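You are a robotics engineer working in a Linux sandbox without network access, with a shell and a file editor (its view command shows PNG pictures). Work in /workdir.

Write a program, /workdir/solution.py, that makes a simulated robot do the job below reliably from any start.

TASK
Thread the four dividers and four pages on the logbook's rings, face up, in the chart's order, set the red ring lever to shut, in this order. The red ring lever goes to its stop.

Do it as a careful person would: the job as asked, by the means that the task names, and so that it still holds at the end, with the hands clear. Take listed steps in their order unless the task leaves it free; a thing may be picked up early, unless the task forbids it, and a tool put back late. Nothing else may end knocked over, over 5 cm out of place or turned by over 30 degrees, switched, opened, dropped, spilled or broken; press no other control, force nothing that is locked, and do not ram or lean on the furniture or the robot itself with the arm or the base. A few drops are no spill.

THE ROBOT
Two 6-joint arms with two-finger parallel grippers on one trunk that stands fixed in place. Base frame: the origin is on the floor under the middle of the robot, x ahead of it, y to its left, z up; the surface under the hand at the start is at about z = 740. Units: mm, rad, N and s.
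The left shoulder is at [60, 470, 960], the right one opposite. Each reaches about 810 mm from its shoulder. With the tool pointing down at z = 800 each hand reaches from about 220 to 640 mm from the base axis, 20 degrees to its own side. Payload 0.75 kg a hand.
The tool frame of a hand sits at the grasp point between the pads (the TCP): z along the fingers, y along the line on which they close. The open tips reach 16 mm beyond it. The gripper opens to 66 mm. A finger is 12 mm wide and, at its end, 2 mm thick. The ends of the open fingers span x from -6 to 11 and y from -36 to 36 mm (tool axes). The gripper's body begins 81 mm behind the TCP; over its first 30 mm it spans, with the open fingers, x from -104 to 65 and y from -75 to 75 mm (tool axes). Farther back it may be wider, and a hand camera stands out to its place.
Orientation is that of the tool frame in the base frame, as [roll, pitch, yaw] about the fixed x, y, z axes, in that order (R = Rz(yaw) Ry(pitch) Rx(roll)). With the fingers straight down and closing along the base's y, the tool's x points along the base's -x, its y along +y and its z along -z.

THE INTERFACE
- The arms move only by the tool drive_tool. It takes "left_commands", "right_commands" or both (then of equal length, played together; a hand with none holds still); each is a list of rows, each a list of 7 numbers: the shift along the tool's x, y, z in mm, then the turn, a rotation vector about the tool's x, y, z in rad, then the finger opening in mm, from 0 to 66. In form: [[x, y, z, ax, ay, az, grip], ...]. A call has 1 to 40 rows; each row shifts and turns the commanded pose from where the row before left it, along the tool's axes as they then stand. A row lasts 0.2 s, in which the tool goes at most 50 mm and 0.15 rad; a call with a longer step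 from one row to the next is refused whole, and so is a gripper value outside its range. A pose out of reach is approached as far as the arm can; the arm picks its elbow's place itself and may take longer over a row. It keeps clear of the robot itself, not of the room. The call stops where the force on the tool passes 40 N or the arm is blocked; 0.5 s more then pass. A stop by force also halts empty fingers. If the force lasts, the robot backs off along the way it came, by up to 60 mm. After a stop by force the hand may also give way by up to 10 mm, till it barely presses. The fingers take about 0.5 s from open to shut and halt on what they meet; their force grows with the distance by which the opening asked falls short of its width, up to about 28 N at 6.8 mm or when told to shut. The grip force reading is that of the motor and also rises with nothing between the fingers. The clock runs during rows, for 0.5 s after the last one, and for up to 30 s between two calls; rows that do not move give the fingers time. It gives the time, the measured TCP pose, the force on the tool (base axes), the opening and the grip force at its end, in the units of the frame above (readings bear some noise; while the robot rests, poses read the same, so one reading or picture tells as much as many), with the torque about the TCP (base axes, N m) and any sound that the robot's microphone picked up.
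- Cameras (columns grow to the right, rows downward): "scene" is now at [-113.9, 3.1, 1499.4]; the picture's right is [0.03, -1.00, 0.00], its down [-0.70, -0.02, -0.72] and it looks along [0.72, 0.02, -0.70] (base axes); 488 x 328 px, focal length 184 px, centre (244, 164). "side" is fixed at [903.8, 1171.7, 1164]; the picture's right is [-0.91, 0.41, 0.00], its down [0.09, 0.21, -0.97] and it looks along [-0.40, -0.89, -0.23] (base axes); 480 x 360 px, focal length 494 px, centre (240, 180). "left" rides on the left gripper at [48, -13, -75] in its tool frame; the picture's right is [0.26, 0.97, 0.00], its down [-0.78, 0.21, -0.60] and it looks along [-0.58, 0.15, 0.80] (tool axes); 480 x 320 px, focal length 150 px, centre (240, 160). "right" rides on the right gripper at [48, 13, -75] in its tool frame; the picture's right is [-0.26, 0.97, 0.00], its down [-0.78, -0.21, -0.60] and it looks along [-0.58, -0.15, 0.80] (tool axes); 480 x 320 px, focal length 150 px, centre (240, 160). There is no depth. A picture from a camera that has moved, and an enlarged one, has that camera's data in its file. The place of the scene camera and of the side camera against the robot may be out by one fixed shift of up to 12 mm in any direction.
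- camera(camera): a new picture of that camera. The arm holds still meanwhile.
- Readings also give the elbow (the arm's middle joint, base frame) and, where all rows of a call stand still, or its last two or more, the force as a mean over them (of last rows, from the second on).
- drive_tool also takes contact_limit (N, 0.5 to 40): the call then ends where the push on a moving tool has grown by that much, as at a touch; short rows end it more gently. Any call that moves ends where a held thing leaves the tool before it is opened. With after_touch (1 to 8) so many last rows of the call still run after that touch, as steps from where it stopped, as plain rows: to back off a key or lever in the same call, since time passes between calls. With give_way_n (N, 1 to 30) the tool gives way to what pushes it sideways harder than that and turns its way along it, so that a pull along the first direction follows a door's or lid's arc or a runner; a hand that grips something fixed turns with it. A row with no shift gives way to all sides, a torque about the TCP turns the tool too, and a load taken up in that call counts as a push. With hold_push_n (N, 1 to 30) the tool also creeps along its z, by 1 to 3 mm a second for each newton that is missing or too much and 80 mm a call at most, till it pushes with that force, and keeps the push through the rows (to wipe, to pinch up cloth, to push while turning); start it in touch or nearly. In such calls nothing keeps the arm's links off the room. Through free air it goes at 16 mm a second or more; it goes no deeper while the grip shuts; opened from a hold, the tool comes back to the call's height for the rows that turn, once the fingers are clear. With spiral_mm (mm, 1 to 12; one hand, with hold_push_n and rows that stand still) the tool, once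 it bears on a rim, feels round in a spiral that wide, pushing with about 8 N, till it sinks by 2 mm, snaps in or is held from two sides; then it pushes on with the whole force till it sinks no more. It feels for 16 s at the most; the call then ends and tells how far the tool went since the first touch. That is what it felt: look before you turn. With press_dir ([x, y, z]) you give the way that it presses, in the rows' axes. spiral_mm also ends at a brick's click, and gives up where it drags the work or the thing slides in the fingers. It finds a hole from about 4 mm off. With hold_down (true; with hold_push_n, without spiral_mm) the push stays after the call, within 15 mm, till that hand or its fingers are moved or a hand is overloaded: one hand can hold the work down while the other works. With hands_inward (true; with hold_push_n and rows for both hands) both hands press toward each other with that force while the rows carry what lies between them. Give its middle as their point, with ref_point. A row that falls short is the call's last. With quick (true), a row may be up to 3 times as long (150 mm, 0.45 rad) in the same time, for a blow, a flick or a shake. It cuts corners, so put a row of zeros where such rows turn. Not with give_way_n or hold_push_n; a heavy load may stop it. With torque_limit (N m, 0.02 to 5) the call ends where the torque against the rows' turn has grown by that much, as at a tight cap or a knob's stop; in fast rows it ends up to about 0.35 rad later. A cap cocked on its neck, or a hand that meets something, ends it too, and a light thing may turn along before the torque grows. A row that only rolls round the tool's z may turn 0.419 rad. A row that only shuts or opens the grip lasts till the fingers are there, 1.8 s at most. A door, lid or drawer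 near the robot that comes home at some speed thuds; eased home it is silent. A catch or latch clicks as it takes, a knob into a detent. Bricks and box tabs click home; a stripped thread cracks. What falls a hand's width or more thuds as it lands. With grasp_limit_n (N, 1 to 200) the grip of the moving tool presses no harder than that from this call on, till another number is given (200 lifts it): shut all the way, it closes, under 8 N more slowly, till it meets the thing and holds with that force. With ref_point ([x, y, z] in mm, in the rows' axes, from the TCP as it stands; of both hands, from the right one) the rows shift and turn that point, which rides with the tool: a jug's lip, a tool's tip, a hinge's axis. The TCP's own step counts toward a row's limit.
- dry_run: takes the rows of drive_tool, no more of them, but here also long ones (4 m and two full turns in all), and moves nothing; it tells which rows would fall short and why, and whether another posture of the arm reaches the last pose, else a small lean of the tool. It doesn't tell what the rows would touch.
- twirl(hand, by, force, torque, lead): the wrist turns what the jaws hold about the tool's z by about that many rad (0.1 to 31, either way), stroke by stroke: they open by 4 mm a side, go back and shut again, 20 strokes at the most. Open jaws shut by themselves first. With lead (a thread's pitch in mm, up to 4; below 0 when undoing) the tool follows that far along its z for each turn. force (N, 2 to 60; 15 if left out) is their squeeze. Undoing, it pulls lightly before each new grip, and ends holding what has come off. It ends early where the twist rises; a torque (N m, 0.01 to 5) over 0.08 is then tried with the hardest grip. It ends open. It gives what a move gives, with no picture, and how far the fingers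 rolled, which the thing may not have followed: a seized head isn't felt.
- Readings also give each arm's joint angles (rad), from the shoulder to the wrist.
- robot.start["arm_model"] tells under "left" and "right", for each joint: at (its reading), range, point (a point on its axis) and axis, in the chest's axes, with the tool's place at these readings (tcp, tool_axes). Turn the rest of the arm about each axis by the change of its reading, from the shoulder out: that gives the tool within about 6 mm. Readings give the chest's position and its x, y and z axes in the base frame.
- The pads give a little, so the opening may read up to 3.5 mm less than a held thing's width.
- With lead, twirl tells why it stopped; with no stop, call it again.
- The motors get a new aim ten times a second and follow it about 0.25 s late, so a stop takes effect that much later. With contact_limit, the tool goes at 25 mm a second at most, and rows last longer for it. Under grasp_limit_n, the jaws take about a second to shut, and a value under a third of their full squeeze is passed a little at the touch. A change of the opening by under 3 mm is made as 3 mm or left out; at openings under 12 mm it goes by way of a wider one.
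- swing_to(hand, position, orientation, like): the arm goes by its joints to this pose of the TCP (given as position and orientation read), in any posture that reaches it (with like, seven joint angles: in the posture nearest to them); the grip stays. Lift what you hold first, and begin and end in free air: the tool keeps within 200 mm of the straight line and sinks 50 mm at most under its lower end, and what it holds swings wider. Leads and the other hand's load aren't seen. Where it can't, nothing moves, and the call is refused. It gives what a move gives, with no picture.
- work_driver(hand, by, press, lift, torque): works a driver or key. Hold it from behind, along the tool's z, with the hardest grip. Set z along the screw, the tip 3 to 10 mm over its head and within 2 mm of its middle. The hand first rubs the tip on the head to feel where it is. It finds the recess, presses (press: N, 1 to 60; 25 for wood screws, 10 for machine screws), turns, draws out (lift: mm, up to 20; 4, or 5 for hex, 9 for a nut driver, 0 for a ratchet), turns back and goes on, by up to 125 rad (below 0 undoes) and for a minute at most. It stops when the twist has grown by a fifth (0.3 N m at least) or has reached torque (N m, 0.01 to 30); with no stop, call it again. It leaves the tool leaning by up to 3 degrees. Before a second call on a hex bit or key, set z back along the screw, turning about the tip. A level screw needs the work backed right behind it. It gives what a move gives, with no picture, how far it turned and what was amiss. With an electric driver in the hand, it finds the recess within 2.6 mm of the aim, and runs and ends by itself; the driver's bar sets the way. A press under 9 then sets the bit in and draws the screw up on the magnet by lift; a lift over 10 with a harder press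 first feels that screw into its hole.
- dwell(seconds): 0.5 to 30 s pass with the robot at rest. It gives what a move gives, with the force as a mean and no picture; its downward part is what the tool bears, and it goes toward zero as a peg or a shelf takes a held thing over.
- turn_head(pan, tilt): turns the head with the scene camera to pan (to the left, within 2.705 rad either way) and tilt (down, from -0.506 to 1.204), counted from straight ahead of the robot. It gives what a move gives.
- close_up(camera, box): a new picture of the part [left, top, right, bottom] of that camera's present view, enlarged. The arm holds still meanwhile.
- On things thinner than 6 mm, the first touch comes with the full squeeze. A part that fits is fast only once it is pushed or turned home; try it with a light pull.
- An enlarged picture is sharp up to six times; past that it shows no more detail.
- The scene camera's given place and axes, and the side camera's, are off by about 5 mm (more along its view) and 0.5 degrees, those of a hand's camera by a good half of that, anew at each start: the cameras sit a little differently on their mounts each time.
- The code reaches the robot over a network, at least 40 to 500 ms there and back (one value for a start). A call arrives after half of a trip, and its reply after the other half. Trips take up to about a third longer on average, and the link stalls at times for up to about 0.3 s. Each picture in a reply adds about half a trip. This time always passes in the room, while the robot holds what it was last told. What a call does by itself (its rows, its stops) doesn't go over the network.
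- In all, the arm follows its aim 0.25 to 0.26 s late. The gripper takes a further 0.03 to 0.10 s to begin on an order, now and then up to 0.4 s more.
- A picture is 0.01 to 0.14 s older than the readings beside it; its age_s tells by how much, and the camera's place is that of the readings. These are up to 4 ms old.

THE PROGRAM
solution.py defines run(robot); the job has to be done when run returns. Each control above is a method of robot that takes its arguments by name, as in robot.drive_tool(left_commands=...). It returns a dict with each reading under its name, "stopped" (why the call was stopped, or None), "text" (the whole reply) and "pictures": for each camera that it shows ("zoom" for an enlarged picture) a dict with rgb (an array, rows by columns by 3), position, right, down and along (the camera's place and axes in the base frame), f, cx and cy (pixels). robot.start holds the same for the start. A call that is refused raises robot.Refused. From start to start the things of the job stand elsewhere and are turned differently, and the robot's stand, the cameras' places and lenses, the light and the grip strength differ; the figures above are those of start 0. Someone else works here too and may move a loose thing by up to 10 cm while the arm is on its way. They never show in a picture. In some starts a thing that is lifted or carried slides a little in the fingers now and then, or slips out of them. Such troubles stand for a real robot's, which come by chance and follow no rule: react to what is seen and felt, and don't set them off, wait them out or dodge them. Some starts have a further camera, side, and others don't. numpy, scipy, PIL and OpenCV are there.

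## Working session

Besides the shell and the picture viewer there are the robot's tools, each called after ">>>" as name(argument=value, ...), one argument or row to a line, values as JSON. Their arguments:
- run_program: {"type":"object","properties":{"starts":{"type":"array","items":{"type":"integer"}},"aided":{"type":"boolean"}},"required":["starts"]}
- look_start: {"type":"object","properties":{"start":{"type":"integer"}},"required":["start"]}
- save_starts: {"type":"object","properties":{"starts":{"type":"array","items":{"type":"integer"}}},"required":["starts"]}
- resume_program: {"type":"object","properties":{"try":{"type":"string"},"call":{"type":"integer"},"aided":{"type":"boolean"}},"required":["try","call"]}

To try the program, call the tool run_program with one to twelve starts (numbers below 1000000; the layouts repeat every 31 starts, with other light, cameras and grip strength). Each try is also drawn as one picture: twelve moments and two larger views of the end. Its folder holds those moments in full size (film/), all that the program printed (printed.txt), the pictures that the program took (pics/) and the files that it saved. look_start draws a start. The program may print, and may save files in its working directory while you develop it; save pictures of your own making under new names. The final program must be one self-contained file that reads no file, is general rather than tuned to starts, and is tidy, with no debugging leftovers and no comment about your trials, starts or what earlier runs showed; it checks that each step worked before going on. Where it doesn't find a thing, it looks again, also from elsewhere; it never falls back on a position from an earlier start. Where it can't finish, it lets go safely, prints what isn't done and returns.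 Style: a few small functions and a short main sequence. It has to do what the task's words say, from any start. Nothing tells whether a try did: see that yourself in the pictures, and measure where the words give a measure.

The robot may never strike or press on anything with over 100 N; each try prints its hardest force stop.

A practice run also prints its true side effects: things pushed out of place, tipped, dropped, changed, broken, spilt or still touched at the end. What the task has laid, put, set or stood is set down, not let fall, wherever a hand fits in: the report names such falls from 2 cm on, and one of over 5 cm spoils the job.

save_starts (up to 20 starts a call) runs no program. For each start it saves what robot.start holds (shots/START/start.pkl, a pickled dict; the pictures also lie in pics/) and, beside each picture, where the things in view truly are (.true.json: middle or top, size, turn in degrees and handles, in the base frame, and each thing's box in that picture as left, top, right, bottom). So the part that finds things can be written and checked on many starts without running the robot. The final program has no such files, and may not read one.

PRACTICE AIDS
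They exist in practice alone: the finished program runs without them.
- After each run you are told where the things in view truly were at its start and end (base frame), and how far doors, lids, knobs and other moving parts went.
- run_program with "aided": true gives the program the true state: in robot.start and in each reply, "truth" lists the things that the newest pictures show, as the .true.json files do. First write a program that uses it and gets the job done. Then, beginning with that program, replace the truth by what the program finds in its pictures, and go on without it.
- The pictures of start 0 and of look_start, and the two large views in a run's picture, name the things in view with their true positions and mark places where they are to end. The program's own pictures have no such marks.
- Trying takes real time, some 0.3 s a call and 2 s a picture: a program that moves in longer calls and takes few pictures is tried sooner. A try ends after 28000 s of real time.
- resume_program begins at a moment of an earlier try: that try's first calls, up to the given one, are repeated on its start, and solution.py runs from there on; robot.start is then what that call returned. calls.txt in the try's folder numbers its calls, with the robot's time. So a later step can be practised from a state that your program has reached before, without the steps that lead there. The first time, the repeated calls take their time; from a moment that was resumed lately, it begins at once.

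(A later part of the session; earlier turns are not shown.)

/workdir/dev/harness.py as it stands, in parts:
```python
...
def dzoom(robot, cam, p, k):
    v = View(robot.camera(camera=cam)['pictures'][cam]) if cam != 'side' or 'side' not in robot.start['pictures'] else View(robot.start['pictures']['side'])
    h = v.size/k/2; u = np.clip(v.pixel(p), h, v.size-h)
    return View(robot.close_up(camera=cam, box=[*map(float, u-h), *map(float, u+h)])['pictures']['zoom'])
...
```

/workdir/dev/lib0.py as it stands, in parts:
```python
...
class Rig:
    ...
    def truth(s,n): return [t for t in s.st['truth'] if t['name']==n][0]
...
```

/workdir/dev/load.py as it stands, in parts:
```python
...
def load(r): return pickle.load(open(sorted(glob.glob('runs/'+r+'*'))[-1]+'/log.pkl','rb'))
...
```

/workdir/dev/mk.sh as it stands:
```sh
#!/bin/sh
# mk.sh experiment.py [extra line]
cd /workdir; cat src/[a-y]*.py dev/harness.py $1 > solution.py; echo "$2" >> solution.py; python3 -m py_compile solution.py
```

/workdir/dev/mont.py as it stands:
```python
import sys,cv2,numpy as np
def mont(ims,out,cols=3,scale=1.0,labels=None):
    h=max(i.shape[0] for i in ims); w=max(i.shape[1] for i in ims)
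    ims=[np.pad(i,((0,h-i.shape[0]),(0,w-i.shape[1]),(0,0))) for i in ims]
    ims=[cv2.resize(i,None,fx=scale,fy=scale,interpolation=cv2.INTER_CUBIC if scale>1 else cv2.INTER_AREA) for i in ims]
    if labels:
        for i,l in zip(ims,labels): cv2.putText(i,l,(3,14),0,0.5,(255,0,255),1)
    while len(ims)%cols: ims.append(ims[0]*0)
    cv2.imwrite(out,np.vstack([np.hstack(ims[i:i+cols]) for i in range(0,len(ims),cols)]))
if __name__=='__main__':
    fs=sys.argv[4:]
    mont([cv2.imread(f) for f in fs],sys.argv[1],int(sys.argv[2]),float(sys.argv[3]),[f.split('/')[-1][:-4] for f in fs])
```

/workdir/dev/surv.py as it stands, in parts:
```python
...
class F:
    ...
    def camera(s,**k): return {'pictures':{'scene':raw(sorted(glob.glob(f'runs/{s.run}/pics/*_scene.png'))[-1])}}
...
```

View /workdir/runs/057_start259917/film.png

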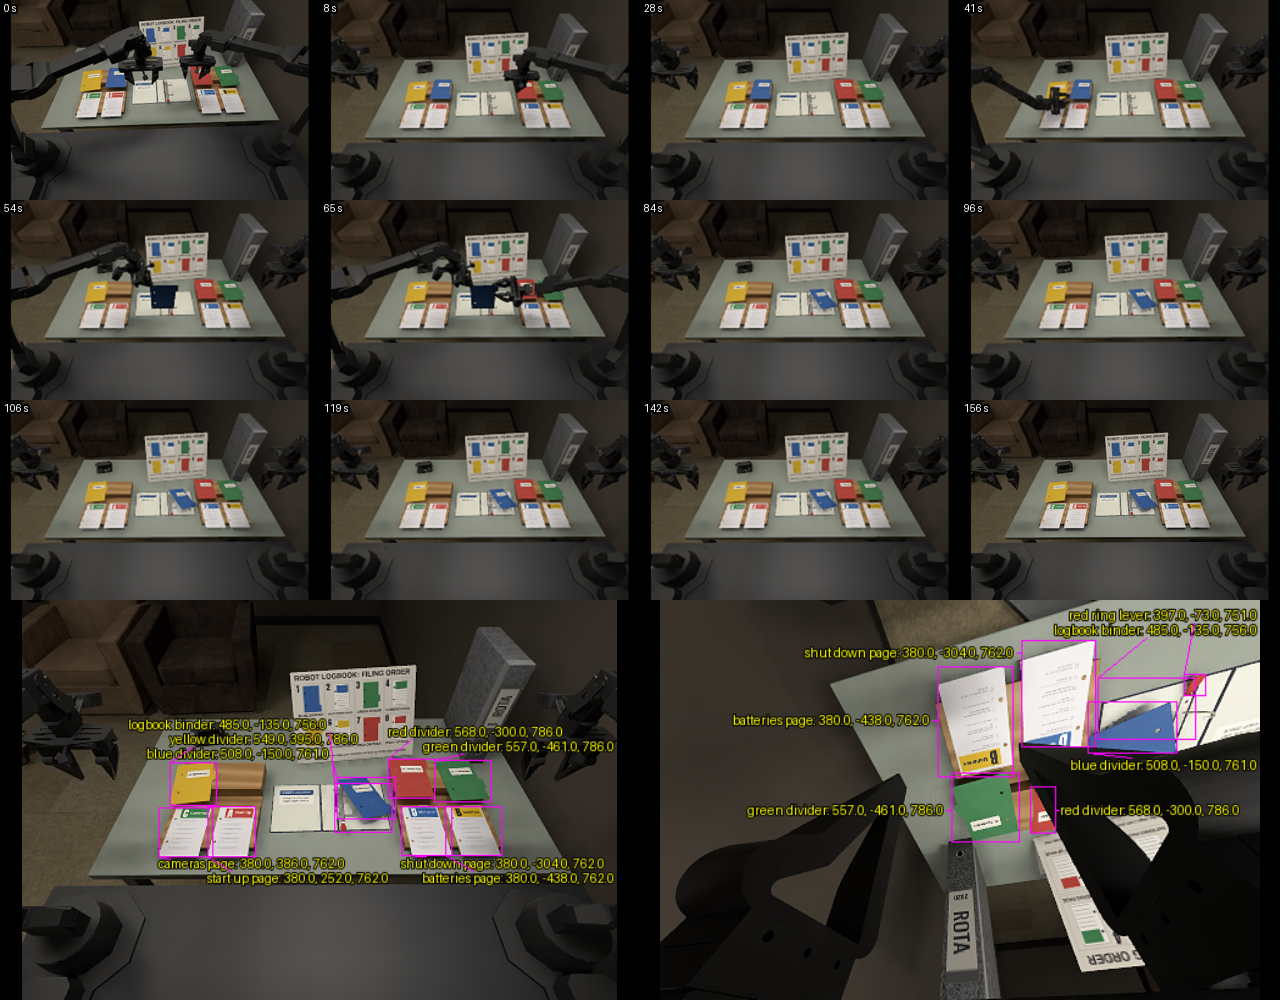

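```bash
cd /workdir; cat > dev/e20.py <<'E'
def exp(robot):
    st = robot.start; p = np.array(st['right_position'])
    print(p, st['right_orientation'], st['right_width'], st['right_gripper_force'])
    dzoom(robot, 'scene', p + (0, 40, 0), 4)
    robot.camera(camera='right'); robot.camera(camera='left')
    print(robot.truth['blue divider'])
E
sh dev/mk.sh dev/e20.py
```

```text
(no output)
```

>>> resume_program(
  try="057_start259917",
  call=47,
  aided=true,
)

```text
start 259917: the program ran to its end; ended at 71 s after 4 calls; force stops 0; side effects: log divider is still touched; picture: runs/058_start259917/film.png
truly, at the start (base frame, mm): blue divider middle [568.0, 240.0, 786.0], turned -90.0 degrees; shut down page middle [380.0, -304.0, 762.0], its own corners [[294.0, -254.0, 761.0], [294.0, -362.0, 762.0], [465.0, -362.0, 762.0], [465.0, -254.0, 762.0]], 100% lying open; green divider middle [557.0, -461.0, 786.0], turned -86.0 degrees; cameras page middle [380.0, 386.0, 762.0], its own corners [[295.0, 436.0, 761.0], [295.0, 328.0, 761.0], [466.0, 328.0, 762.0], [466.0, 436.0, 762.0]], 100% lying open; yellow divider middle [549.0, 395.0, 786.0], turned -82.0 degrees; batteries page middle [380.0, -438.0, 762.0], its own corners [[294.0, -388.0, 761.0], [294.0, -496.0, 761.0], [465.0, -496.0, 762.0], [465.0, -388.0, 762.0]], 100% lying open; red divider middle [568.0, -300.0, 786.0], turned -90.0 degrees; start up page middle [380.0, 252.0, 762.0], its own corners [[295.0, 302.0, 761.0], [295.0, 194.0, 761.0], [466.0, 194.0, 762.0], [466.0, 302.0, 762.0]], 100% lying open; logbook binder middle [485.0, -135.0, 756.0], turned -89.0 degrees; red ring lever middle [397.0, -73.0, 751.0], turned to 45.0 degrees (shut 0.0, open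 45.0); logbook ring bow middle [483.0, -58.0, 774.0], turned to 45.0 degrees (shut 0.0, open 45.0); logbook spine middle [482.0, -32.0, 741.0], turned to -0.0 degrees (shut 90.0, open 0.0); logbook front cover middle [480.0, 71.0, 741.0], turned to -0.0 degrees (shut 90.0, open 0.0); filing chart middle [793.0, -124.0, 873.0], turned -83.0 degrees
truly, at the end (base frame, mm): blue divider middle [359.0, -23.0, 936.0], turned -90.0 degrees; shut down page middle [380.0, -304.0, 762.0], its own corners [[294.0, -254.0, 761.0], [294.0, -362.0, 762.0], [465.0, -362.0, 762.0], [465.0, -254.0, 762.0]], 100% lying open; green divider middle [557.0, -461.0, 786.0], turned -86.0 degrees; cameras page middle [380.0, 386.0, 762.0], its own corners [[295.0, 436.0, 761.0], [295.0, 328.0, 761.0], [466.0, 328.0, 762.0], [466.0, 436.0, 762.0]], 100% lying open; yellow divider middle [549.0, 395.0, 786.0], turned -82.0 degrees; batteries page middle [380.0, -438.0, 762.0], its own corners [[294.0, -388.0, 761.0], [294.0, -496.0, 761.0], [465.0, -496.0, 762.0], [465.0, -388.0, 762.0]], 100% lying open; red divider middle [568.0, -300.0, 786.0], turned -90.0 degrees; start up page middle [380.0, 252.0, 762.0], its own corners [[295.0, 302.0, 761.0], [295.0, 194.0, 761.0], [466.0, 194.0, 762.0], [466.0, 302.0, 762.0]], 100% lying open; logbook binder middle [485.0, -135.0, 756.0], turned -89.0 degrees; red ring lever middle [397.0, -73.0, 751.0], turned to 45.0 degrees (shut 0.0, open 45.0); logbook ring bow middle [483.0, -58.0, 774.0], turned to 45.0 degrees (shut 0.0, open 45.0); logbook spine middle [482.0, -32.0, 741.0], turned to -0.0 degrees (shut 90.0, open 0.0); logbook front cover middle [480.0, 71.0, 741.0], turned to -0.0 degrees (shut 90.0, open 0.0)
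truly, parts that move: red ring lever turns from 0 (shut) to 45 (open) degrees: 45 at the start, 45 to 45 on the way, 45 at the end; logbook ring bow turns from 0 (shut) to 45 (open) degrees: 45 at the start, 45 to 45 on the way, 45 at the end; logbook spine turns from 90 (shut) to 0 (open) degrees: -0 at the start, -0 to -0 on the way, -0 at the end; logbook front cover turns from 90 (shut) to 0 (open) degrees: -0 at the start, -0 to -0 on the way, -0 at the end; hole punch lever turns from 0 (shut) to 16 (open) degrees: -0 at the start, -0 to -0 on the way, -0 at the end
[346.3 -66.5 990.8] [-1.777, -1.52, 0.292] 0.6 21.6
{'name': 'blue divider', 'centre': [359.0, -23.0, 936.0], 'size': [128.0, 171.0, 2.0], 'yaw': -90.0, 'tilt': 89, 'foot_top_z': [851.0, 1022.0]}
```

```bash
cd /workdir; cp old/final_d.py solution.py; ls runs/058_start259917/pics; python3 - <<'E'
import sys,cv2,glob,numpy as np; sys.path.insert(0,'dev')
from mont import mont
fs=sorted(glob.glob('runs/058_start259917/pics/*.png'))[-3:]
mont([(255*(cv2.imread(f)/255.)**.55).astype(np.uint8) for f in fs],'/tmp/a.png',3,1.0,[f[-12:] for f in fs])
E
```

```text
061_scene.json
061_scene.png
062_zoom.json
062_zoom.png
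063_right.json
063_right.png
064_left.json
064_left.png
```

View /tmp/a.png

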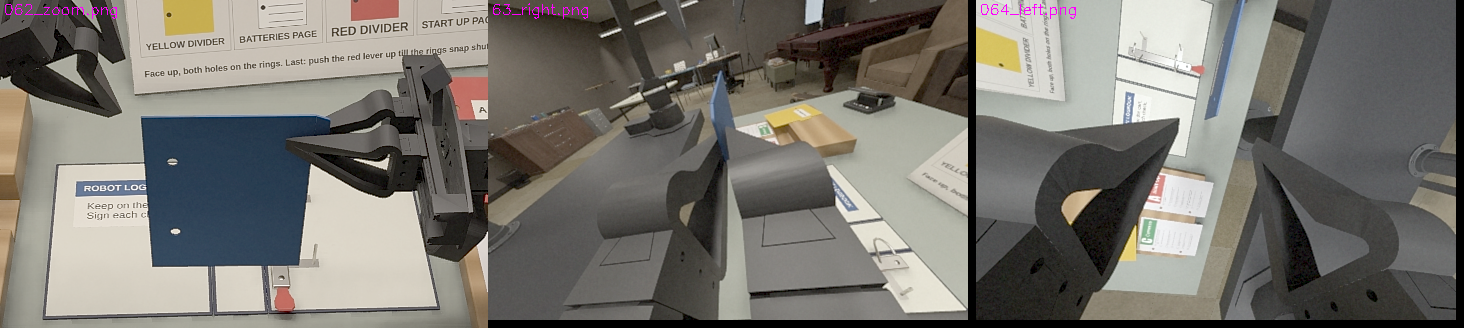

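```bash
cd /workdir; grep -l "left the tool" runs/*/printed.txt | tr '\n' ' '; echo; python3 - <<'E'
import glob,pickle
for f in sorted(glob.glob('runs/04[68]*/log.pkl')+glob.glob('runs/056*/log.pkl')):
    L=[l.split() for l in open(f[:-7]+'dbg.txt')]
    W=[int(l[0]) for l in L if len(l)>1 and l[1]=='width']
    if not W: continue
    st,log=pickle.load(open(f,'rb')); i=W[0]
    a,b=log[i+1],log[i+2]
    sh=[' '.join(l[2:]) for l in L if len(l)>1 and l[1]=='sheet' and int(l[0])>i][0].replace('[','').split()[:6]
    print(f[5:-8],a[2]['right_width'],a[2]['right_gripper_force'],'rows',len(b[1]['right_commands']),b[2]['right_width'],*sh)
E
```

```text
runs/056_start1099/printed.txt runs/057_start259917/printed.txt 
048_start245496 0.5 20.0 rows 13 0.5 -1.7 2.3 -1.2 -0.2 0. -0.4
048_start350418 0.3 33.6 rows 13 0.3 -1.6 0.7 0.8 -0.2 -0.4 -0.2
048_start519454 0.4 32.8 rows 14 0.4 1.5 1.5 0.3 -0.6 -0.2 -0.1
048_start731159 0.4 32.5 rows 14 0.4 1.6 0.3 -0. -0.7 -0.4 -0.2
048_start743774 0.4 29.0 rows 13 0.4 -1.5 -0.8 1.6 -0.1 -0.4 -0.6
048_start777041 0.6 26.3 rows 13 0.6 2. 0.5 0.5 -0.2 -0.2 -0.6
048_start804191 0.6 26.0 rows 13 0.6 -3.2 0.8 0.1 -0.5 -0.1 -0.5
048_start856999 0.7 23.7 rows 13 0.7 4. -0.8 -0.8 -0.1 0.1 0.
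048_start953405 0.4 31.4 rows 13 0.4 2.6 2.6 -0.6 0. -0.1 -0.3
056_start1003 0.7 27.5 rows 13 0.7 1.6 0.1 -0.8 -0.1 -0.7 -0.4
056_start1004 0.5 33.1 rows 13 0.5 -1.8 1.1 -1.7 -0.5 -0.3 -0.1
056_start1018 0.5 26.4 rows 13 0.5 0.4 0.7 -0.4 -0.2 0. -0.1
056_start1020 0.5 24.8 rows 13 0.5 -1.5 5.2 -1.6 -0.2 -0.7 -0.6
056_start1055 0.3 33.0 rows 13 0.3 0.2 0.5 -0.1 0.1 -0.4 -0.6
056_start1056 0.4 33.0 rows 13 0.4 -0.7 0.3 -0.2 0. -0.2 -0.2
056_start1094 0.4 32.8 rows 13 0.4 -1.8 1.3 0. -0.2 -0.6 -1.2
056_start1099 0.3 32.3 rows 13 0.3 1.1 2.7 -1.4 -0.2 1.3 2.8
056_start1104 0.6 23.9 rows 13 0.6 1. 1.7 -0.2 -0.4 0.3 -0.2
056_start1106 0.6 31.2 rows 14 0.6 -0.7 2.4 -0.9 -1. -0.5 -0.6
056_start1111 0.6 20.7 rows 13 0.6 -0. 1.5 -0.3 0.2 0. -0.3
056_start551752 0.7 20.0 rows 13 0.7 0.6 1.1 -0.3 -0. 0. 0.1
```

```bash
cd /workdir; cat > dev/margins.py <<'E'
import glob,sys,re,collections,numpy as np
M=collections.defaultdict(list)
for f in sorted(sum([glob.glob(f'runs/{p}*/dbg.txt') for p in sys.argv[1:]],[])):
    name=f[5:-8].replace('start',''); L=[l.replace('[',' ').replace(']',' ').split() for l in open(f)]; L=[l for l in L if len(l)>1 and l[0].isdigit()]
    ends=[int(l[0]) for l in L if l[1]=='survey']
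    if not ends: continue
    lay=False; strokes=collections.Counter()
    for p,l in zip(L,L[1:]):
        n=int(l[0]); tag=f'{name}:{n}'
        if n<=ends[-1]: continue
        if l[1]=='lay': lay=True
        if l[1]=='check':
            if 'binder' in l[2]: M['check binder (.6)'].append((float(l[4]),tag))
            elif lay: lay=False; M['filed apart (-7)'].append((-round(float(np.hypot(float(l[5]),float(l[6])))+.7*abs(float(l[7])),1),tag))
            else: M['check sheet (.6)'].append((float(l[4]),tag))
        if l[1]=='target': M['target (.65)'].append((float(l[2]),tag)); M['fix before target: hits (25)'].append((int(p[-2]),tag)); M['fix before target: margin (0)'].append((round(10*int(p[-2])/int(p[-1])-3-float(p[-3]),1),tag))
        if l[1]=='binder': M['binder in holes (.7)'].append((float(l[-1]),tag))
        if l[1]=='sheet': M['sheet holes (.45)' if p[1]=='binder' else 'sheet hanging (.62)'].append((float(l[-1]),tag))
        if l[1]=='red': M['red (-.2)'].append((-float(l[2]),tag))
        if l[1]=='width': M['taker width (.08)'].append((float(l[3]),tag))
        if l[1]=='HOLES' and l[4]=='0': strokes[l[2]+l[3]]+=1
    for k,v in strokes.items(): M['strokes (-20)'].append((-v,name+k))
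for k,v in M.items(): print(k,len(v),' '.join(f'{a}@{t}' for a,t in sorted(v)[:5]))
E
python3 dev/margins.py 048 056; grep -n -B16 -m1 swing_to runs/057_start342321/calls.txt | awk '{printf "%s:%s ",$1,$4}'; grep -c . runs/057_start342321/calls.txt;  grep dry_run runs/057_start342321/calls.txt | awk '{printf "%s ",$1}'
```

```text
check sheet (.6) 168 0.78@056_1094:495 0.81@056_1106:74 0.86@048_743774:82 0.86@056_1094:75 0.88@048_245496:163
target (.65) 190 0.8@048_245496:564 0.8@048_856999:616 0.83@056_1055:519 0.84@048_350418:559 0.84@056_1003:80
fix before target: hits (25) 190 50@056_1018:368 51@048_731159:289 51@056_1111:297 52@048_245496:293 52@056_1099:303
fix before target: margin (0) 190 1.1@056_1003:332 1.3@056_1056:337 1.3@056_1094:341 1.4@056_551752:342 1.5@048_245496:345
sheet hanging (.62) 252 0.75@056_1094:165 0.79@056_1094:41 0.81@056_1020:98 0.82@056_1094:304 0.83@056_1094:430
taker width (.08) 252 0.3@048_350418:443 0.3@048_350418:50 0.3@056_1055:281 0.3@056_1055:43 0.3@056_1099:194
check binder (.6) 380 0.76@056_1094:525 0.78@048_856999:57 0.78@056_1055:482 0.79@056_1003:302 0.79@056_1056:49
binder in holes (.7) 1009 0.81@056_1056:549 0.82@056_1003:394 0.82@056_1056:413 0.82@056_1056:543 0.83@056_1003:391
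sheet holes (.45) 1009 0.61@048_777041:165 0.65@056_1056:142 0.68@056_1056:529 0.7@056_1104:392 0.71@056_1003:506
filed apart (-7) 168 -3.4@056_1018:497 -3.4@056_1111:411 -3.3@048_731159:420 -3.3@048_953405:241 -3.3@056_1099:466
red (-.2) 22 -1.0@056_1099:633 -0.0@048_245496:591 -0.0@048_350418:578 -0.0@048_519454:576 -0.0@048_731159:568
strokes (-20) 168 -2@048_350418('page','red') -2@048_519454('divider','red') -2@048_743774('page','red') -2@048_777041('page','blue') -2@048_856999('divider','green')
438-438:close_up 439-439:dry_run 440-440:drive_tool 441-441:camera 442-442:drive_tool 443-443:camera 444-444:drive_tool 445-445:drive_tool 446-446:drive_tool 447-447:drive_tool 448-448:drive_tool 449-449:drive_tool 450-450:drive_tool 451-451:drive_tool 452-452:drive_tool 453-453:drive_tool 454:454:swing_to 657
23 48 76 114 169 207 234 263 302 328 356 395 439 461 499 547 572 629 
```

```bash
cd /workdir; for a in 1003:332 1056:337 1094:341; do r=${a%:*}; n=${a#*:}; awk -v n=$n '$1>=n-5 && $1<=n' runs/056_start$r/dbg.txt | cut -c1-100; done; python3 - <<'E'
import sys,cv2,glob,numpy as np; sys.path.insert(0,'dev')
from mont import mont
fs=['runs/056_start1003/fit332_fix_0.jpg','runs/056_start1056/fit337_fix_0.jpg']
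mont([cv2.imread(f) for f in fs],'/tmp/a.png',2,.8)
E
```

```text
327 check ('page', 'yellow') 1.0 [ 0.  0. -0.]
328 grip ('page', 'yellow') (66, 36, 0) 26 28.7
330 fix right [ 1.4 -1.1 -0.5 -0.2 -0.1 -0.6] 2.4 288 403
332 fix right [-0.   0.2 -0.9  0.1 -0.5 -0.4] 2.1 200 322
332 target 0.9 [-0.2  0.1  0. ]
332 check ('page', 'yellow') 0.9 [-0.  0.  0.]
333 grip ('page', 'yellow') (66, 36, 0) 26 28.7
335 fix right [ 0.5 -0.2 -0.4 -0.1  0.1  0.1] 0.5 316 382
337 fix right [ 0.2  1.  -1.2  0.1 -0.4 -0.3] 2.0 188 299
337 target 0.95 [-0.  0.  0.]
336 check ('page', 'yellow') 0.9 [-0.  0.  0.]
337 grip ('page', 'yellow') (66, 36, 0) 26 28.7
339 fix right [ 1.1 -2.  -0.6  0.3 -0.2 -0.3] 1.9 271 385
341 fix right [-0.2  0.3 -1.1  0.1 -0.5 -0.3] 2.0 172 274
341 target 0.88 [-0.1 -0.   0. ]
```

View /tmp/a.png

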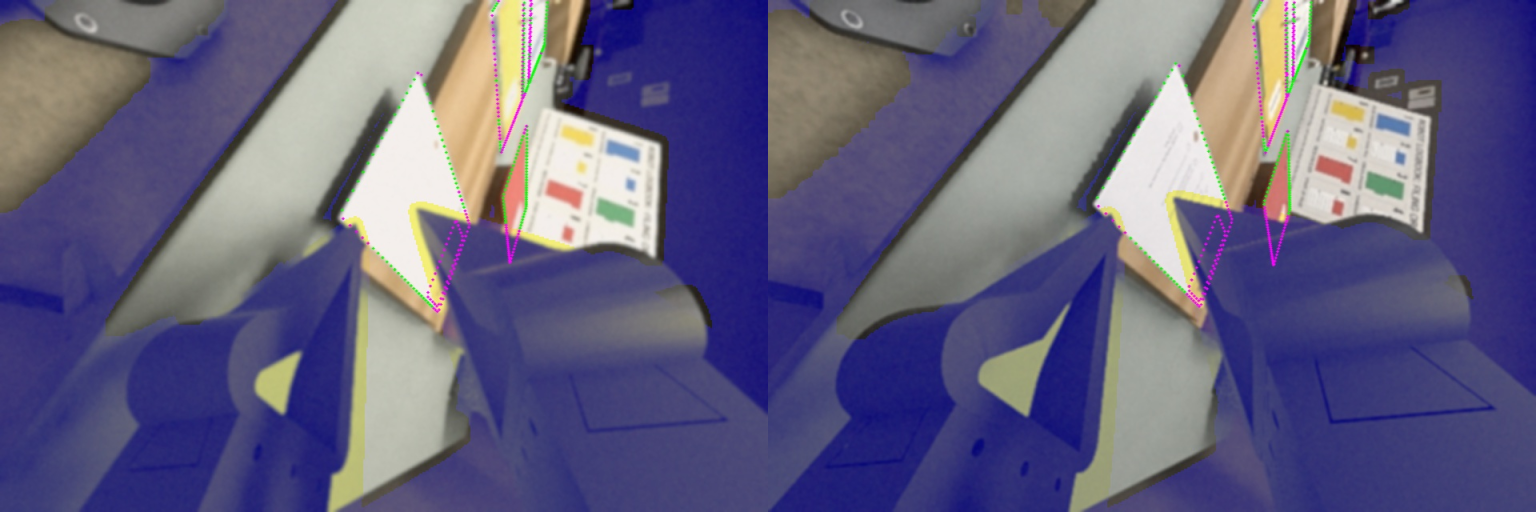

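```bash
cd /workdir; cmp solution.py old/final_d.py; python3 - <<'E'
import random,glob
random.seed(20251224)
used={int(d.split('start')[-1].split('_')[0]) for d in glob.glob('runs/*_start*')}
for Ls in ([0,4,5,6,7,9,14,15,16,18,20,22],[23,24,25,26,27,29,30,13,3,19,7,17]):
    print([L+31*random.randrange(100,32000) for L in Ls])
E
```

```text
[180017, 122423, 263722, 450963, 190223, 89413, 757716, 39850, 218101, 604518, 800471, 611838]
[769567, 210111, 558645, 331633, 53223, 570212, 41477, 117410, 744995, 832648, 717967, 682854]
```

>>> run_program(
  starts=[180017,122423,263722,450963,190223,89413,757716,39850,218101,604518,800471,611838],
)

```text
start 180017: the program ran to its end; ended at 1022 s after 638 calls; force stops 0; side effects: none; picture: runs/059_start180017/film.png
truly, at the start (base frame, mm): blue divider middle [500.0, 218.0, 786.0], turned -88.0 degrees; shut down page middle [330.0, -304.0, 762.0], its own corners [[244.0, -254.0, 761.0], [244.0, -362.0, 762.0], [415.0, -362.0, 762.0], [415.0, -254.0, 762.0]], 100% lying open; green divider middle [505.0, -462.0, 786.0], turned -82.0 degrees; cameras page middle [330.0, 386.0, 762.0], its own corners [[245.0, 436.0, 761.0], [245.0, 328.0, 761.0], [416.0, 328.0, 762.0], [416.0, 436.0, 762.0]], 100% lying open; yellow divider middle [518.0, 390.0, 786.0], turned -90.0 degrees; batteries page middle [330.0, -438.0, 762.0], its own corners [[244.0, -388.0, 761.0], [244.0, -496.0, 761.0], [415.0, -496.0, 762.0], [415.0, -388.0, 762.0]], 100% lying open; red divider middle [506.0, -278.0, 786.0], turned -83.0 degrees; start up page middle [330.0, 252.0, 762.0], its own corners [[245.0, 302.0, 761.0], [245.0, 194.0, 761.0], [416.0, 194.0, 762.0], [416.0, 302.0, 762.0]], 100% lying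 open; logbook binder middle [457.0, -108.0, 756.0], turned -90.0 degrees; red ring lever middle [371.0, -43.0, 751.0], turned to 45.0 degrees (shut 0.0, open 45.0); logbook ring bow middle [457.0, -31.0, 774.0], turned to 45.0 degrees (shut 0.0, open 45.0); logbook front cover middle [458.0, 98.0, 741.0], turned to -0.0 degrees (shut 90.0, open 0.0); logbook spine middle [458.0, -5.0, 741.0], turned to -0.0 degrees (shut 90.0, open 0.0); filing chart middle [750.0, 4.0, 873.0], turned -98.0 degrees
truly, at the end (base frame, mm): blue divider middle [459.0, -115.0, 744.0], turned -92.0 degrees; shut down page middle [461.0, -111.0, 745.0], its own corners [[376.0, -59.0, 745.0], [374.0, -167.0, 745.0], [545.0, -170.0, 745.0], [547.0, -62.0, 745.0]], 100% lying open; green divider middle [461.0, -115.0, 746.0], turned -92.0 degrees; cameras page middle [461.0, -110.0, 747.0], its own corners [[375.0, -59.0, 747.0], [375.0, -167.0, 747.0], [546.0, -168.0, 747.0], [546.0, -60.0, 747.0]], 100% lying open; yellow divider middle [460.0, -113.0, 748.0], turned -90.0 degrees; batteries page middle [458.0, -114.0, 749.0], its own corners [[375.0, -60.0, 749.0], [370.0, -168.0, 749.0], [541.0, -175.0, 748.0], [545.0, -67.0, 749.0]], 100% lying open; red divider middle [461.0, -115.0, 750.0], turned -91.0 degrees; start up page middle [463.0, -109.0, 751.0], its own corners [[376.0, -61.0, 751.0], [379.0, -169.0, 750.0], [550.0, -165.0, 750.0], [547.0, -58.0, 751.0]], 100% lying open; logbook binder middle [461.0, -102.0, 756.0], turned -90.0 degrees; red ring lever middle [383.0, -38.0, 761.0], turned to -0.0 degrees (shut 0.0, open 45.0); box file middle [755.0, -550.0, 920.0], turned -90.0 degrees
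truly, parts that move: red ring lever turns from 0 (shut) to 45 (open) degrees: 45 at the start, -0 to 45 on the way, -0 at the end; logbook ring bow turns from 0 (shut) to 45 (open) degrees: 45 at the start, -0 to 45 on the way, -0 at the end; logbook front cover turns from 90 (shut) to 0 (open) degrees: -0 at the start, -0 to 2.5 on the way, -0 at the end; logbook spine turns from 90 (shut) to 0 (open) degrees: -0 at the start, -2.6 to -0 on the way, -0 at the end; hole punch lever turns from 0 (shut) to 16 (open) degrees: -0 at the start, -0 to -0 on the way, -0 at the end
All eight sheets are on the rings, and the rings are shut.

start 122423: the program ran to its end; ended at 1117 s after 676 calls; force stops 0; side effects: none; picture: runs/059_start122423/film.png
truly, at the start (base frame, mm): blue divider middle [566.0, 292.0, 786.0], turned -91.0 degrees; shut down page middle [380.0, -254.0, 762.0], its own corners [[294.0, -204.0, 761.0], [294.0, -312.0, 762.0], [465.0, -312.0, 762.0], [465.0, -204.0, 762.0]], 100% lying open; green divider middle [566.0, -406.0, 786.0], turned -83.0 degrees; cameras page middle [380.0, 436.0, 762.0], its own corners [[295.0, 486.0, 761.0], [295.0, 378.0, 761.0], [466.0, 378.0, 762.0], [466.0, 486.0, 762.0]], 100% lying open; yellow divider middle [565.0, 443.0, 786.0], turned -89.0 degrees; batteries page middle [380.0, -388.0, 762.0], its own corners [[294.0, -338.0, 761.0], [294.0, -446.0, 761.0], [465.0, -446.0, 762.0], [465.0, -338.0, 762.0]], 100% lying open; red divider middle [568.0, -250.0, 786.0], turned -90.0 degrees; start up page middle [380.0, 302.0, 762.0], its own corners [[295.0, 352.0, 761.0], [295.0, 244.0, 761.0], [466.0, 244.0, 762.0], [466.0, 352.0, 762.0]], 100% lying open; logbook binder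 middle [439.0, -72.0, 756.0], turned -100.0 degrees; red ring lever middle [365.0, 6.0, 751.0], turned to 45.0 degrees (shut 0.0, open 45.0); logbook front cover middle [475.0, 130.0, 741.0], turned to -0.0 degrees (shut 90.0, open 0.0); logbook ring bow middle [453.0, 3.0, 774.0], turned to 45.0 degrees (shut 0.0, open 45.0); logbook spine middle [457.0, 29.0, 741.0], turned to -0.0 degrees (shut 90.0, open 0.0); filing chart middle [792.0, 11.0, 873.0], turned -92.0 degrees
truly, at the end (base frame, mm): blue divider middle [436.0, -83.0, 744.0], turned -101.0 degrees; shut down page middle [436.0, -78.0, 745.0], its own corners [[361.0, -13.0, 745.0], [341.0, -119.0, 745.0], [509.0, -151.0, 745.0], [529.0, -45.0, 745.0]], 100% lying open; green divider middle [436.0, -84.0, 746.0], turned -100.0 degrees; cameras page middle [436.0, -78.0, 747.0], its own corners [[361.0, -14.0, 747.0], [342.0, -120.0, 747.0], [510.0, -150.0, 747.0], [529.0, -44.0, 747.0]], 100% lying open; yellow divider middle [435.0, -82.0, 748.0], turned -102.0 degrees; batteries page middle [439.0, -79.0, 749.0], its own corners [[362.0, -16.0, 749.0], [345.0, -122.0, 749.0], [514.0, -150.0, 749.0], [531.0, -43.0, 749.0]], 100% lying open; red divider middle [435.0, -83.0, 750.0], turned -101.0 degrees; start up page middle [438.0, -79.0, 751.0], its own corners [[363.0, -15.0, 751.0], [344.0, -121.0, 750.0], [512.0, -151.0, 750.0], [531.0, -44.0, 751.0]], 100% lying open; logbook binder middle [438.0, -71.0, 756.0], turned -101.0 degrees; red ring lever middle [373.0, 6.0, 761.0], turned to -0.0 degrees (shut 0.0, open 45.0)
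truly, parts that move: red ring lever turns from 0 (shut) to 45 (open) degrees: 45 at the start, -0 to 45 on the way, -0 at the end; logbook front cover turns from 90 (shut) to 0 (open) degrees: -0 at the start, -0 to -0 on the way, -0 at the end; logbook ring bow turns from 0 (shut) to 45 (open) degrees: 45 at the start, -0 to 45 on the way, -0 at the end; logbook spine turns from 90 (shut) to 0 (open) degrees: -0 at the start, -0.1 to -0 on the way, -0 at the end; hole punch lever turns from 0 (shut) to 16 (open) degrees: -0 at the start, -0 to -0 on the way, -0 at the end
All eight sheets are on the rings, and the rings are shut.

start 263722: the program ran to its end; ended at 901 s after 610 calls; force stops 0; side effects: none; picture: runs/059_start263722/film.png
truly, at the start (base frame, mm): blue divider middle [561.0, 287.0, 786.0], turned -87.0 degrees; shut down page middle [380.0, -254.0, 762.0], its own corners [[295.0, -204.0, 761.0], [294.0, -312.0, 762.0], [465.0, -312.0, 762.0], [465.0, -204.0, 762.0]], 100% lying open; green divider middle [550.0, -389.0, 786.0], turned -91.0 degrees; cameras page middle [380.0, 436.0, 762.0], its own corners [[295.0, 486.0, 761.0], [295.0, 378.0, 761.0], [465.0, 378.0, 762.0], [465.0, 486.0, 762.0]], 100% lying open; yellow divider middle [557.0, 451.0, 786.0], turned -82.0 degrees; batteries page middle [380.0, -388.0, 762.0], its own corners [[295.0, -338.0, 761.0], [295.0, -446.0, 761.0], [465.0, -446.0, 762.0], [465.0, -338.0, 762.0]], 100% lying open; red divider middle [558.0, -235.0, 786.0], turned -88.0 degrees; start up page middle [380.0, 302.0, 762.0], its own corners [[295.0, 352.0, 761.0], [295.0, 244.0, 761.0], [465.0, 244.0, 762.0], [465.0, 352.0, 762.0]], 100% lying open; logbook binder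 middle [450.0, -62.0, 756.0], turned -97.0 degrees; red ring lever middle [371.0, 12.0, 751.0], turned to 45.0 degrees (shut 0.0, open 45.0); logbook front cover middle [475.0, 141.0, 741.0], turned to -0.0 degrees (shut 90.0, open 0.0); logbook ring bow middle [459.0, 14.0, 774.0], turned to 45.0 degrees (shut 0.0, open 45.0); logbook spine middle [462.0, 40.0, 741.0], turned to -0.0 degrees (shut 90.0, open 0.0)
truly, at the end (base frame, mm): blue divider middle [452.0, -73.0, 744.0], turned -95.0 degrees; shut down page middle [451.0, -66.0, 745.0], its own corners [[371.0, -7.0, 745.0], [359.0, -114.0, 745.0], [529.0, -133.0, 745.0], [541.0, -26.0, 745.0]], 100% lying open; green divider middle [452.0, -73.0, 746.0], turned -95.0 degrees; cameras page middle [451.0, -67.0, 747.0], its own corners [[371.0, -9.0, 747.0], [360.0, -116.0, 747.0], [530.0, -133.0, 747.0], [541.0, -25.0, 747.0]], 100% lying open; yellow divider middle [450.0, -72.0, 748.0], turned -95.0 degrees; batteries page middle [452.0, -68.0, 749.0], its own corners [[372.0, -10.0, 749.0], [361.0, -118.0, 749.0], [531.0, -135.0, 749.0], [542.0, -27.0, 749.0]], 100% lying open; red divider middle [453.0, -71.0, 750.0], turned -96.0 degrees; start up page middle [452.0, -69.0, 751.0], its own corners [[371.0, -12.0, 750.0], [362.0, -120.0, 750.0], [533.0, -133.0, 750.0], [541.0, -26.0, 751.0]], 100% lying open; logbook binder middle [453.0, -59.0, 756.0], turned -95.0 degrees; red ring lever middle [380.0, 11.0, 761.0], turned to -0.0 degrees (shut 0.0, open 45.0)
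truly, parts that move: red ring lever turns from 0 (shut) to 45 (open) degrees: 45 at the start, -0 to 45 on the way, -0 at the end; logbook front cover turns from 90 (shut) to 0 (open) degrees: -0 at the start, -0 to 0.7 on the way, -0 at the end; logbook ring bow turns from 0 (shut) to 45 (open) degrees: 45 at the start, -0 to 45 on the way, -0 at the end; logbook spine turns from 90 (shut) to 0 (open) degrees: -0 at the start, -0.7 to 0.1 on the way, -0 at the end; hole punch lever turns from 0 (shut) to 16 (open) degrees: -0 at the start, -0 to -0 on the way, -0 at the end
All eight sheets are on the rings, and the rings are shut.

start 450963: the program ran to its end; ended at 1038 s after 598 calls; force stops 0; side effects: none; picture: runs/059_start450963/film.png
truly, at the start (base frame, mm): blue divider middle [552.0, 281.0, 786.0], turned -85.0 degrees; shut down page middle [380.0, -254.0, 762.0], its own corners [[294.0, -204.0, 761.0], [294.0, -312.0, 762.0], [465.0, -312.0, 762.0], [465.0, -204.0, 762.0]], 100% lying open; green divider middle [561.0, -409.0, 786.0], turned -83.0 degrees; cameras page middle [380.0, 436.0, 762.0], its own corners [[295.0, 486.0, 761.0], [295.0, 378.0, 761.0], [466.0, 378.0, 762.0], [466.0, 486.0, 762.0]], 100% lying open; yellow divider middle [547.0, 449.0, 786.0], turned -81.0 degrees; batteries page middle [380.0, -388.0, 762.0], its own corners [[294.0, -338.0, 761.0], [294.0, -446.0, 761.0], [465.0, -446.0, 762.0], [465.0, -338.0, 762.0]], 100% lying open; red divider middle [568.0, -250.0, 786.0], turned -90.0 degrees; start up page middle [380.0, 302.0, 762.0], its own corners [[295.0, 352.0, 761.0], [295.0, 244.0, 761.0], [466.0, 244.0, 762.0], [466.0, 352.0, 762.0]], 100% lying open; logbook binder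 middle [437.0, -65.0, 756.0], turned -101.0 degrees; red ring lever middle [363.0, 14.0, 751.0], turned to 45.0 degrees (shut 0.0, open 45.0); logbook front cover middle [475.0, 137.0, 741.0], turned to -0.0 degrees (shut 90.0, open 0.0); logbook ring bow middle [451.0, 11.0, 774.0], turned to 45.0 degrees (shut 0.0, open 45.0); logbook spine middle [456.0, 36.0, 741.0], turned to -0.0 degrees (shut 90.0, open 0.0)
truly, at the end (base frame, mm): blue divider middle [434.0, -76.0, 744.0], turned -100.0 degrees; shut down page middle [438.0, -73.0, 745.0], its own corners [[361.0, -9.0, 745.0], [344.0, -116.0, 745.0], [513.0, -143.0, 745.0], [530.0, -37.0, 745.0]], 100% lying open; green divider middle [434.0, -75.0, 746.0], turned -101.0 degrees; cameras page middle [436.0, -74.0, 747.0], its own corners [[360.0, -10.0, 747.0], [342.0, -116.0, 747.0], [511.0, -145.0, 747.0], [529.0, -39.0, 747.0]], 100% lying open; yellow divider middle [435.0, -76.0, 748.0], turned -101.0 degrees; batteries page middle [435.0, -74.0, 749.0], its own corners [[360.0, -8.0, 749.0], [340.0, -115.0, 749.0], [508.0, -147.0, 749.0], [528.0, -41.0, 749.0]], 100% lying open; red divider middle [434.0, -77.0, 750.0], turned -101.0 degrees; start up page middle [436.0, -74.0, 751.0], its own corners [[360.0, -11.0, 751.0], [342.0, -117.0, 750.0], [510.0, -146.0, 750.0], [528.0, -40.0, 751.0]], 100% lying open; logbook binder middle [437.0, -65.0, 756.0], turned -100.0 degrees; red ring lever middle [371.0, 12.0, 761.0], turned to -0.0 degrees (shut 0.0, open 45.0)
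truly, parts that move: red ring lever turns from 0 (shut) to 45 (open) degrees: 45 at the start, -0 to 45 on the way, -0 at the end; logbook front cover turns from 90 (shut) to 0 (open) degrees: -0 at the start, -0 to 0.2 on the way, -0 at the end; logbook ring bow turns from 0 (shut) to 45 (open) degrees: 45 at the start, -0 to 45 on the way, -0 at the end; logbook spine turns from 90 (shut) to 0 (open) degrees: -0 at the start, -0.3 to -0 on the way, -0 at the end; hole punch lever turns from 0 (shut) to 16 (open) degrees: -0 at the start, -0 to -0 on the way, -0 at the end
All eight sheets are on the rings, and the rings are shut.

start 190223: the program ran to its end; ended at 240 s after 210 calls; force stops 0; side effects: none; picture: runs/059_start190223/film.png
truly, at the start (base frame, mm): blue divider middle [546.0, 267.0, 786.0], turned -96.0 degrees; shut down page middle [380.0, -254.0, 762.0], its own corners [[295.0, -204.0, 761.0], [294.0, -312.0, 762.0], [465.0, -312.0, 762.0], [465.0, -204.0, 762.0]], 100% lying open; green divider middle [537.0, -426.0, 786.0], turned -90.0 degrees; cameras page middle [380.0, 436.0, 762.0], its own corners [[295.0, 486.0, 761.0], [295.0, 378.0, 761.0], [465.0, 378.0, 762.0], [465.0, 486.0, 762.0]], 100% lying open; yellow divider middle [554.0, 450.0, 786.0], turned -89.0 degrees; batteries page middle [380.0, -388.0, 762.0], its own corners [[295.0, -338.0, 761.0], [295.0, -446.0, 761.0], [465.0, -446.0, 762.0], [465.0, -338.0, 762.0]], 100% lying open; red divider middle [568.0, -250.0, 786.0], turned -90.0 degrees; start up page middle [380.0, 302.0, 762.0], its own corners [[295.0, 352.0, 761.0], [295.0, 244.0, 761.0], [465.0, 244.0, 762.0], [465.0, 352.0, 762.0]], 100% lying open; logbook binder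 middle [473.0, -83.0, 756.0], turned -95.0 degrees; red ring lever middle [392.0, -12.0, 751.0], turned to 45.0 degrees (shut 0.0, open 45.0); logbook ring bow middle [480.0, -6.0, 774.0], turned to 45.0 degrees (shut 0.0, open 45.0); logbook front cover middle [491.0, 121.0, 741.0], turned to -0.0 degrees (shut 90.0, open 0.0); logbook spine middle [482.0, 19.0, 741.0], turned to -0.0 degrees (shut 90.0, open 0.0)
truly, at the end (base frame, mm): blue divider middle [474.0, -93.0, 744.0], turned -95.0 degrees; shut down page middle [407.0, -286.0, 768.0], its own corners [[327.0, -229.0, 762.0], [317.0, -337.0, 762.0], [484.0, -352.0, 784.0], [493.0, -244.0, 787.0]], 100% lying open; green divider middle [537.0, -426.0, 786.0], turned -90.0 degrees; cameras page middle [380.0, 436.0, 762.0], its own corners [[295.0, 486.0, 761.0], [295.0, 378.0, 761.0], [465.0, 378.0, 762.0], [465.0, 486.0, 762.0]], 100% lying open; yellow divider middle [554.0, 450.0, 786.0], turned -89.0 degrees; batteries page middle [380.0, -388.0, 762.0], its own corners [[294.0, -339.0, 761.0], [295.0, -447.0, 761.0], [466.0, -446.0, 762.0], [465.0, -338.0, 762.0]], 100% lying open; red divider middle [568.0, -250.0, 786.0], turned -90.0 degrees; start up page middle [380.0, 302.0, 762.0], its own corners [[295.0, 352.0, 761.0], [295.0, 244.0, 761.0], [465.0, 244.0, 762.0], [465.0, 352.0, 762.0]], 100% lying open; logbook binder middle [473.0, -82.0, 756.0], turned -95.0 degrees; red ring lever middle [392.0, -11.0, 751.0], turned to 45.0 degrees (shut 0.0, open 45.0)
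truly, parts that move: red ring lever turns from 0 (shut) to 45 (open) degrees: 45 at the start, 45 to 45 on the way, 45 at the end; logbook ring bow turns from 0 (shut) to 45 (open) degrees: 45 at the start, 45 to 45 on the way, 45 at the end; logbook front cover turns from 90 (shut) to 0 (open) degrees: -0 at the start, -0 to -0 on the way, -0 at the end; logbook spine turns from 90 (shut) to 0 (open) degrees: -0 at the start, -0 to -0 on the way, -0 at the end; hole punch lever turns from 0 (shut) to 16 (open) degrees: -0 at the start, -0 to -0 on the way, -0 at the end
A step was broken off, because the blue page is not to be seen
A step was broken off, because the blue page is not to be seen
A step was broken off, because the blue page is not to be seen
A step was broken off, because the blue page is not to be seen
A step was broken off, because the blue page is not to be seen
Stopped, because a step failed again and again. Not done: the blue page, the green divider, the green page, the yellow divider, the yellow page, the red divider, the red page, the ring lever.

start 89413: the program ran to its end; ended at 871 s after 554 calls; force stops 0; side effects: none; picture: runs/059_start89413/film.png
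truly, at the start (base frame, mm): blue divider middle [553.0, 284.0, 786.0], turned -83.0 degrees; shut down page middle [380.0, -254.0, 762.0], its own corners [[294.0, -204.0, 761.0], [294.0, -312.0, 762.0], [465.0, -312.0, 762.0], [465.0, -204.0, 762.0]], 100% lying open; green divider middle [551.0, -410.0, 786.0], turned -96.0 degrees; cameras page middle [380.0, 436.0, 762.0], its own corners [[295.0, 486.0, 761.0], [295.0, 378.0, 761.0], [466.0, 378.0, 762.0], [466.0, 486.0, 762.0]], 100% lying open; yellow divider middle [565.0, 453.0, 786.0], turned -94.0 degrees; batteries page middle [380.0, -388.0, 762.0], its own corners [[294.0, -338.0, 761.0], [294.0, -446.0, 761.0], [465.0, -446.0, 762.0], [465.0, -338.0, 762.0]], 100% lying open; red divider middle [554.0, -253.0, 786.0], turned -90.0 degrees; start up page middle [380.0, 302.0, 762.0], its own corners [[295.0, 352.0, 761.0], [295.0, 244.0, 761.0], [466.0, 244.0, 762.0], [466.0, 352.0, 762.0]], 100% lying open; logbook binder middle [446.0, -87.0, 756.0], turned -93.0 degrees; red ring lever middle [363.0, -18.0, 751.0], turned to 45.0 degrees (shut 0.0, open 45.0); logbook ring bow middle [450.0, -10.0, 774.0], turned to 45.0 degrees (shut 0.0, open 45.0); logbook front cover middle [457.0, 118.0, 741.0], turned to -0.0 degrees (shut 90.0, open 0.0); logbook spine middle [452.0, 16.0, 741.0], turned to -0.0 degrees (shut 90.0, open 0.0)
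truly, at the end (base frame, mm): blue divider middle [446.0, -96.0, 744.0], turned -94.0 degrees; shut down page middle [443.0, -93.0, 745.0], its own corners [[363.0, -34.0, 745.0], [351.0, -141.0, 745.0], [521.0, -160.0, 745.0], [533.0, -53.0, 745.0]], 100% lying open; green divider middle [446.0, -96.0, 746.0], turned -94.0 degrees; cameras page middle [446.0, -93.0, 747.0], its own corners [[362.0, -40.0, 747.0], [359.0, -148.0, 747.0], [530.0, -153.0, 747.0], [533.0, -45.0, 747.0]], 100% lying open; yellow divider middle [446.0, -98.0, 748.0], turned -94.0 degrees; batteries page middle [444.0, -92.0, 749.0], its own corners [[363.0, -35.0, 749.0], [354.0, -143.0, 749.0], [524.0, -158.0, 749.0], [533.0, -50.0, 749.0]], 100% lying open; red divider middle [446.0, -98.0, 750.0], turned -94.0 degrees; start up page middle [446.0, -94.0, 751.0], its own corners [[364.0, -39.0, 751.0], [357.0, -147.0, 750.0], [528.0, -157.0, 750.0], [534.0, -49.0, 751.0]], 100% lying open; logbook binder middle [446.0, -85.0, 756.0], turned -94.0 degrees; red ring lever middle [372.0, -16.0, 761.0], turned to -0.0 degrees (shut 0.0, open 45.0)
truly, parts that move: red ring lever turns from 0 (shut) to 45 (open) degrees: 45 at the start, -0 to 45 on the way, -0 at the end; logbook ring bow turns from 0 (shut) to 45 (open) degrees: 45 at the start, -0 to 45 on the way, -0 at the end; logbook front cover turns from 90 (shut) to 0 (open) degrees: -0 at the start, -0 to 0.8 on the way, -0 at the end; logbook spine turns from 90 (shut) to 0 (open) degrees: -0 at the start, -1.1 to -0 on the way, -0 at the end; hole punch lever turns from 0 (shut) to 16 (open) degrees: -0 at the start, -0 to -0 on the way, -0 at the end
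All eight sheets are on the rings, and the rings are shut.

start 757716: the program ran to its end; ended at 928 s after 627 calls; force stops 0; side effects: none; picture: runs/059_start757716/film.png
truly, at the start (base frame, mm): blue divider middle [558.0, 288.0, 786.0], turned -91.0 degrees; shut down page middle [380.0, -254.0, 762.0], its own corners [[294.0, -204.0, 761.0], [294.0, -312.0, 762.0], [465.0, -312.0, 762.0], [465.0, -204.0, 762.0]], 100% lying open; green divider middle [562.0, -423.0, 786.0], turned -86.0 degrees; cameras page middle [380.0, 436.0, 762.0], its own corners [[295.0, 486.0, 761.0], [295.0, 378.0, 761.0], [466.0, 378.0, 762.0], [466.0, 486.0, 762.0]], 100% lying open; yellow divider middle [558.0, 444.0, 786.0], turned -88.0 degrees; batteries page middle [380.0, -388.0, 762.0], its own corners [[294.0, -338.0, 761.0], [294.0, -446.0, 761.0], [465.0, -446.0, 762.0], [465.0, -338.0, 762.0]], 100% lying open; red divider middle [540.0, -250.0, 786.0], turned -90.0 degrees; start up page middle [380.0, 302.0, 762.0], its own corners [[295.0, 352.0, 761.0], [295.0, 244.0, 761.0], [466.0, 244.0, 762.0], [466.0, 352.0, 762.0]], 100% lying open; logbook binder middle [458.0, -71.0, 756.0], turned -100.0 degrees; red ring lever middle [383.0, 7.0, 751.0], turned to 45.0 degrees (shut 0.0, open 45.0); logbook ring bow middle [471.0, 5.0, 774.0], turned to 45.0 degrees (shut 0.0, open 45.0); logbook front cover middle [493.0, 132.0, 741.0], turned to -0.0 degrees (shut 90.0, open 0.0); logbook spine middle [476.0, 31.0, 741.0], turned to -0.0 degrees (shut 90.0, open 0.0)
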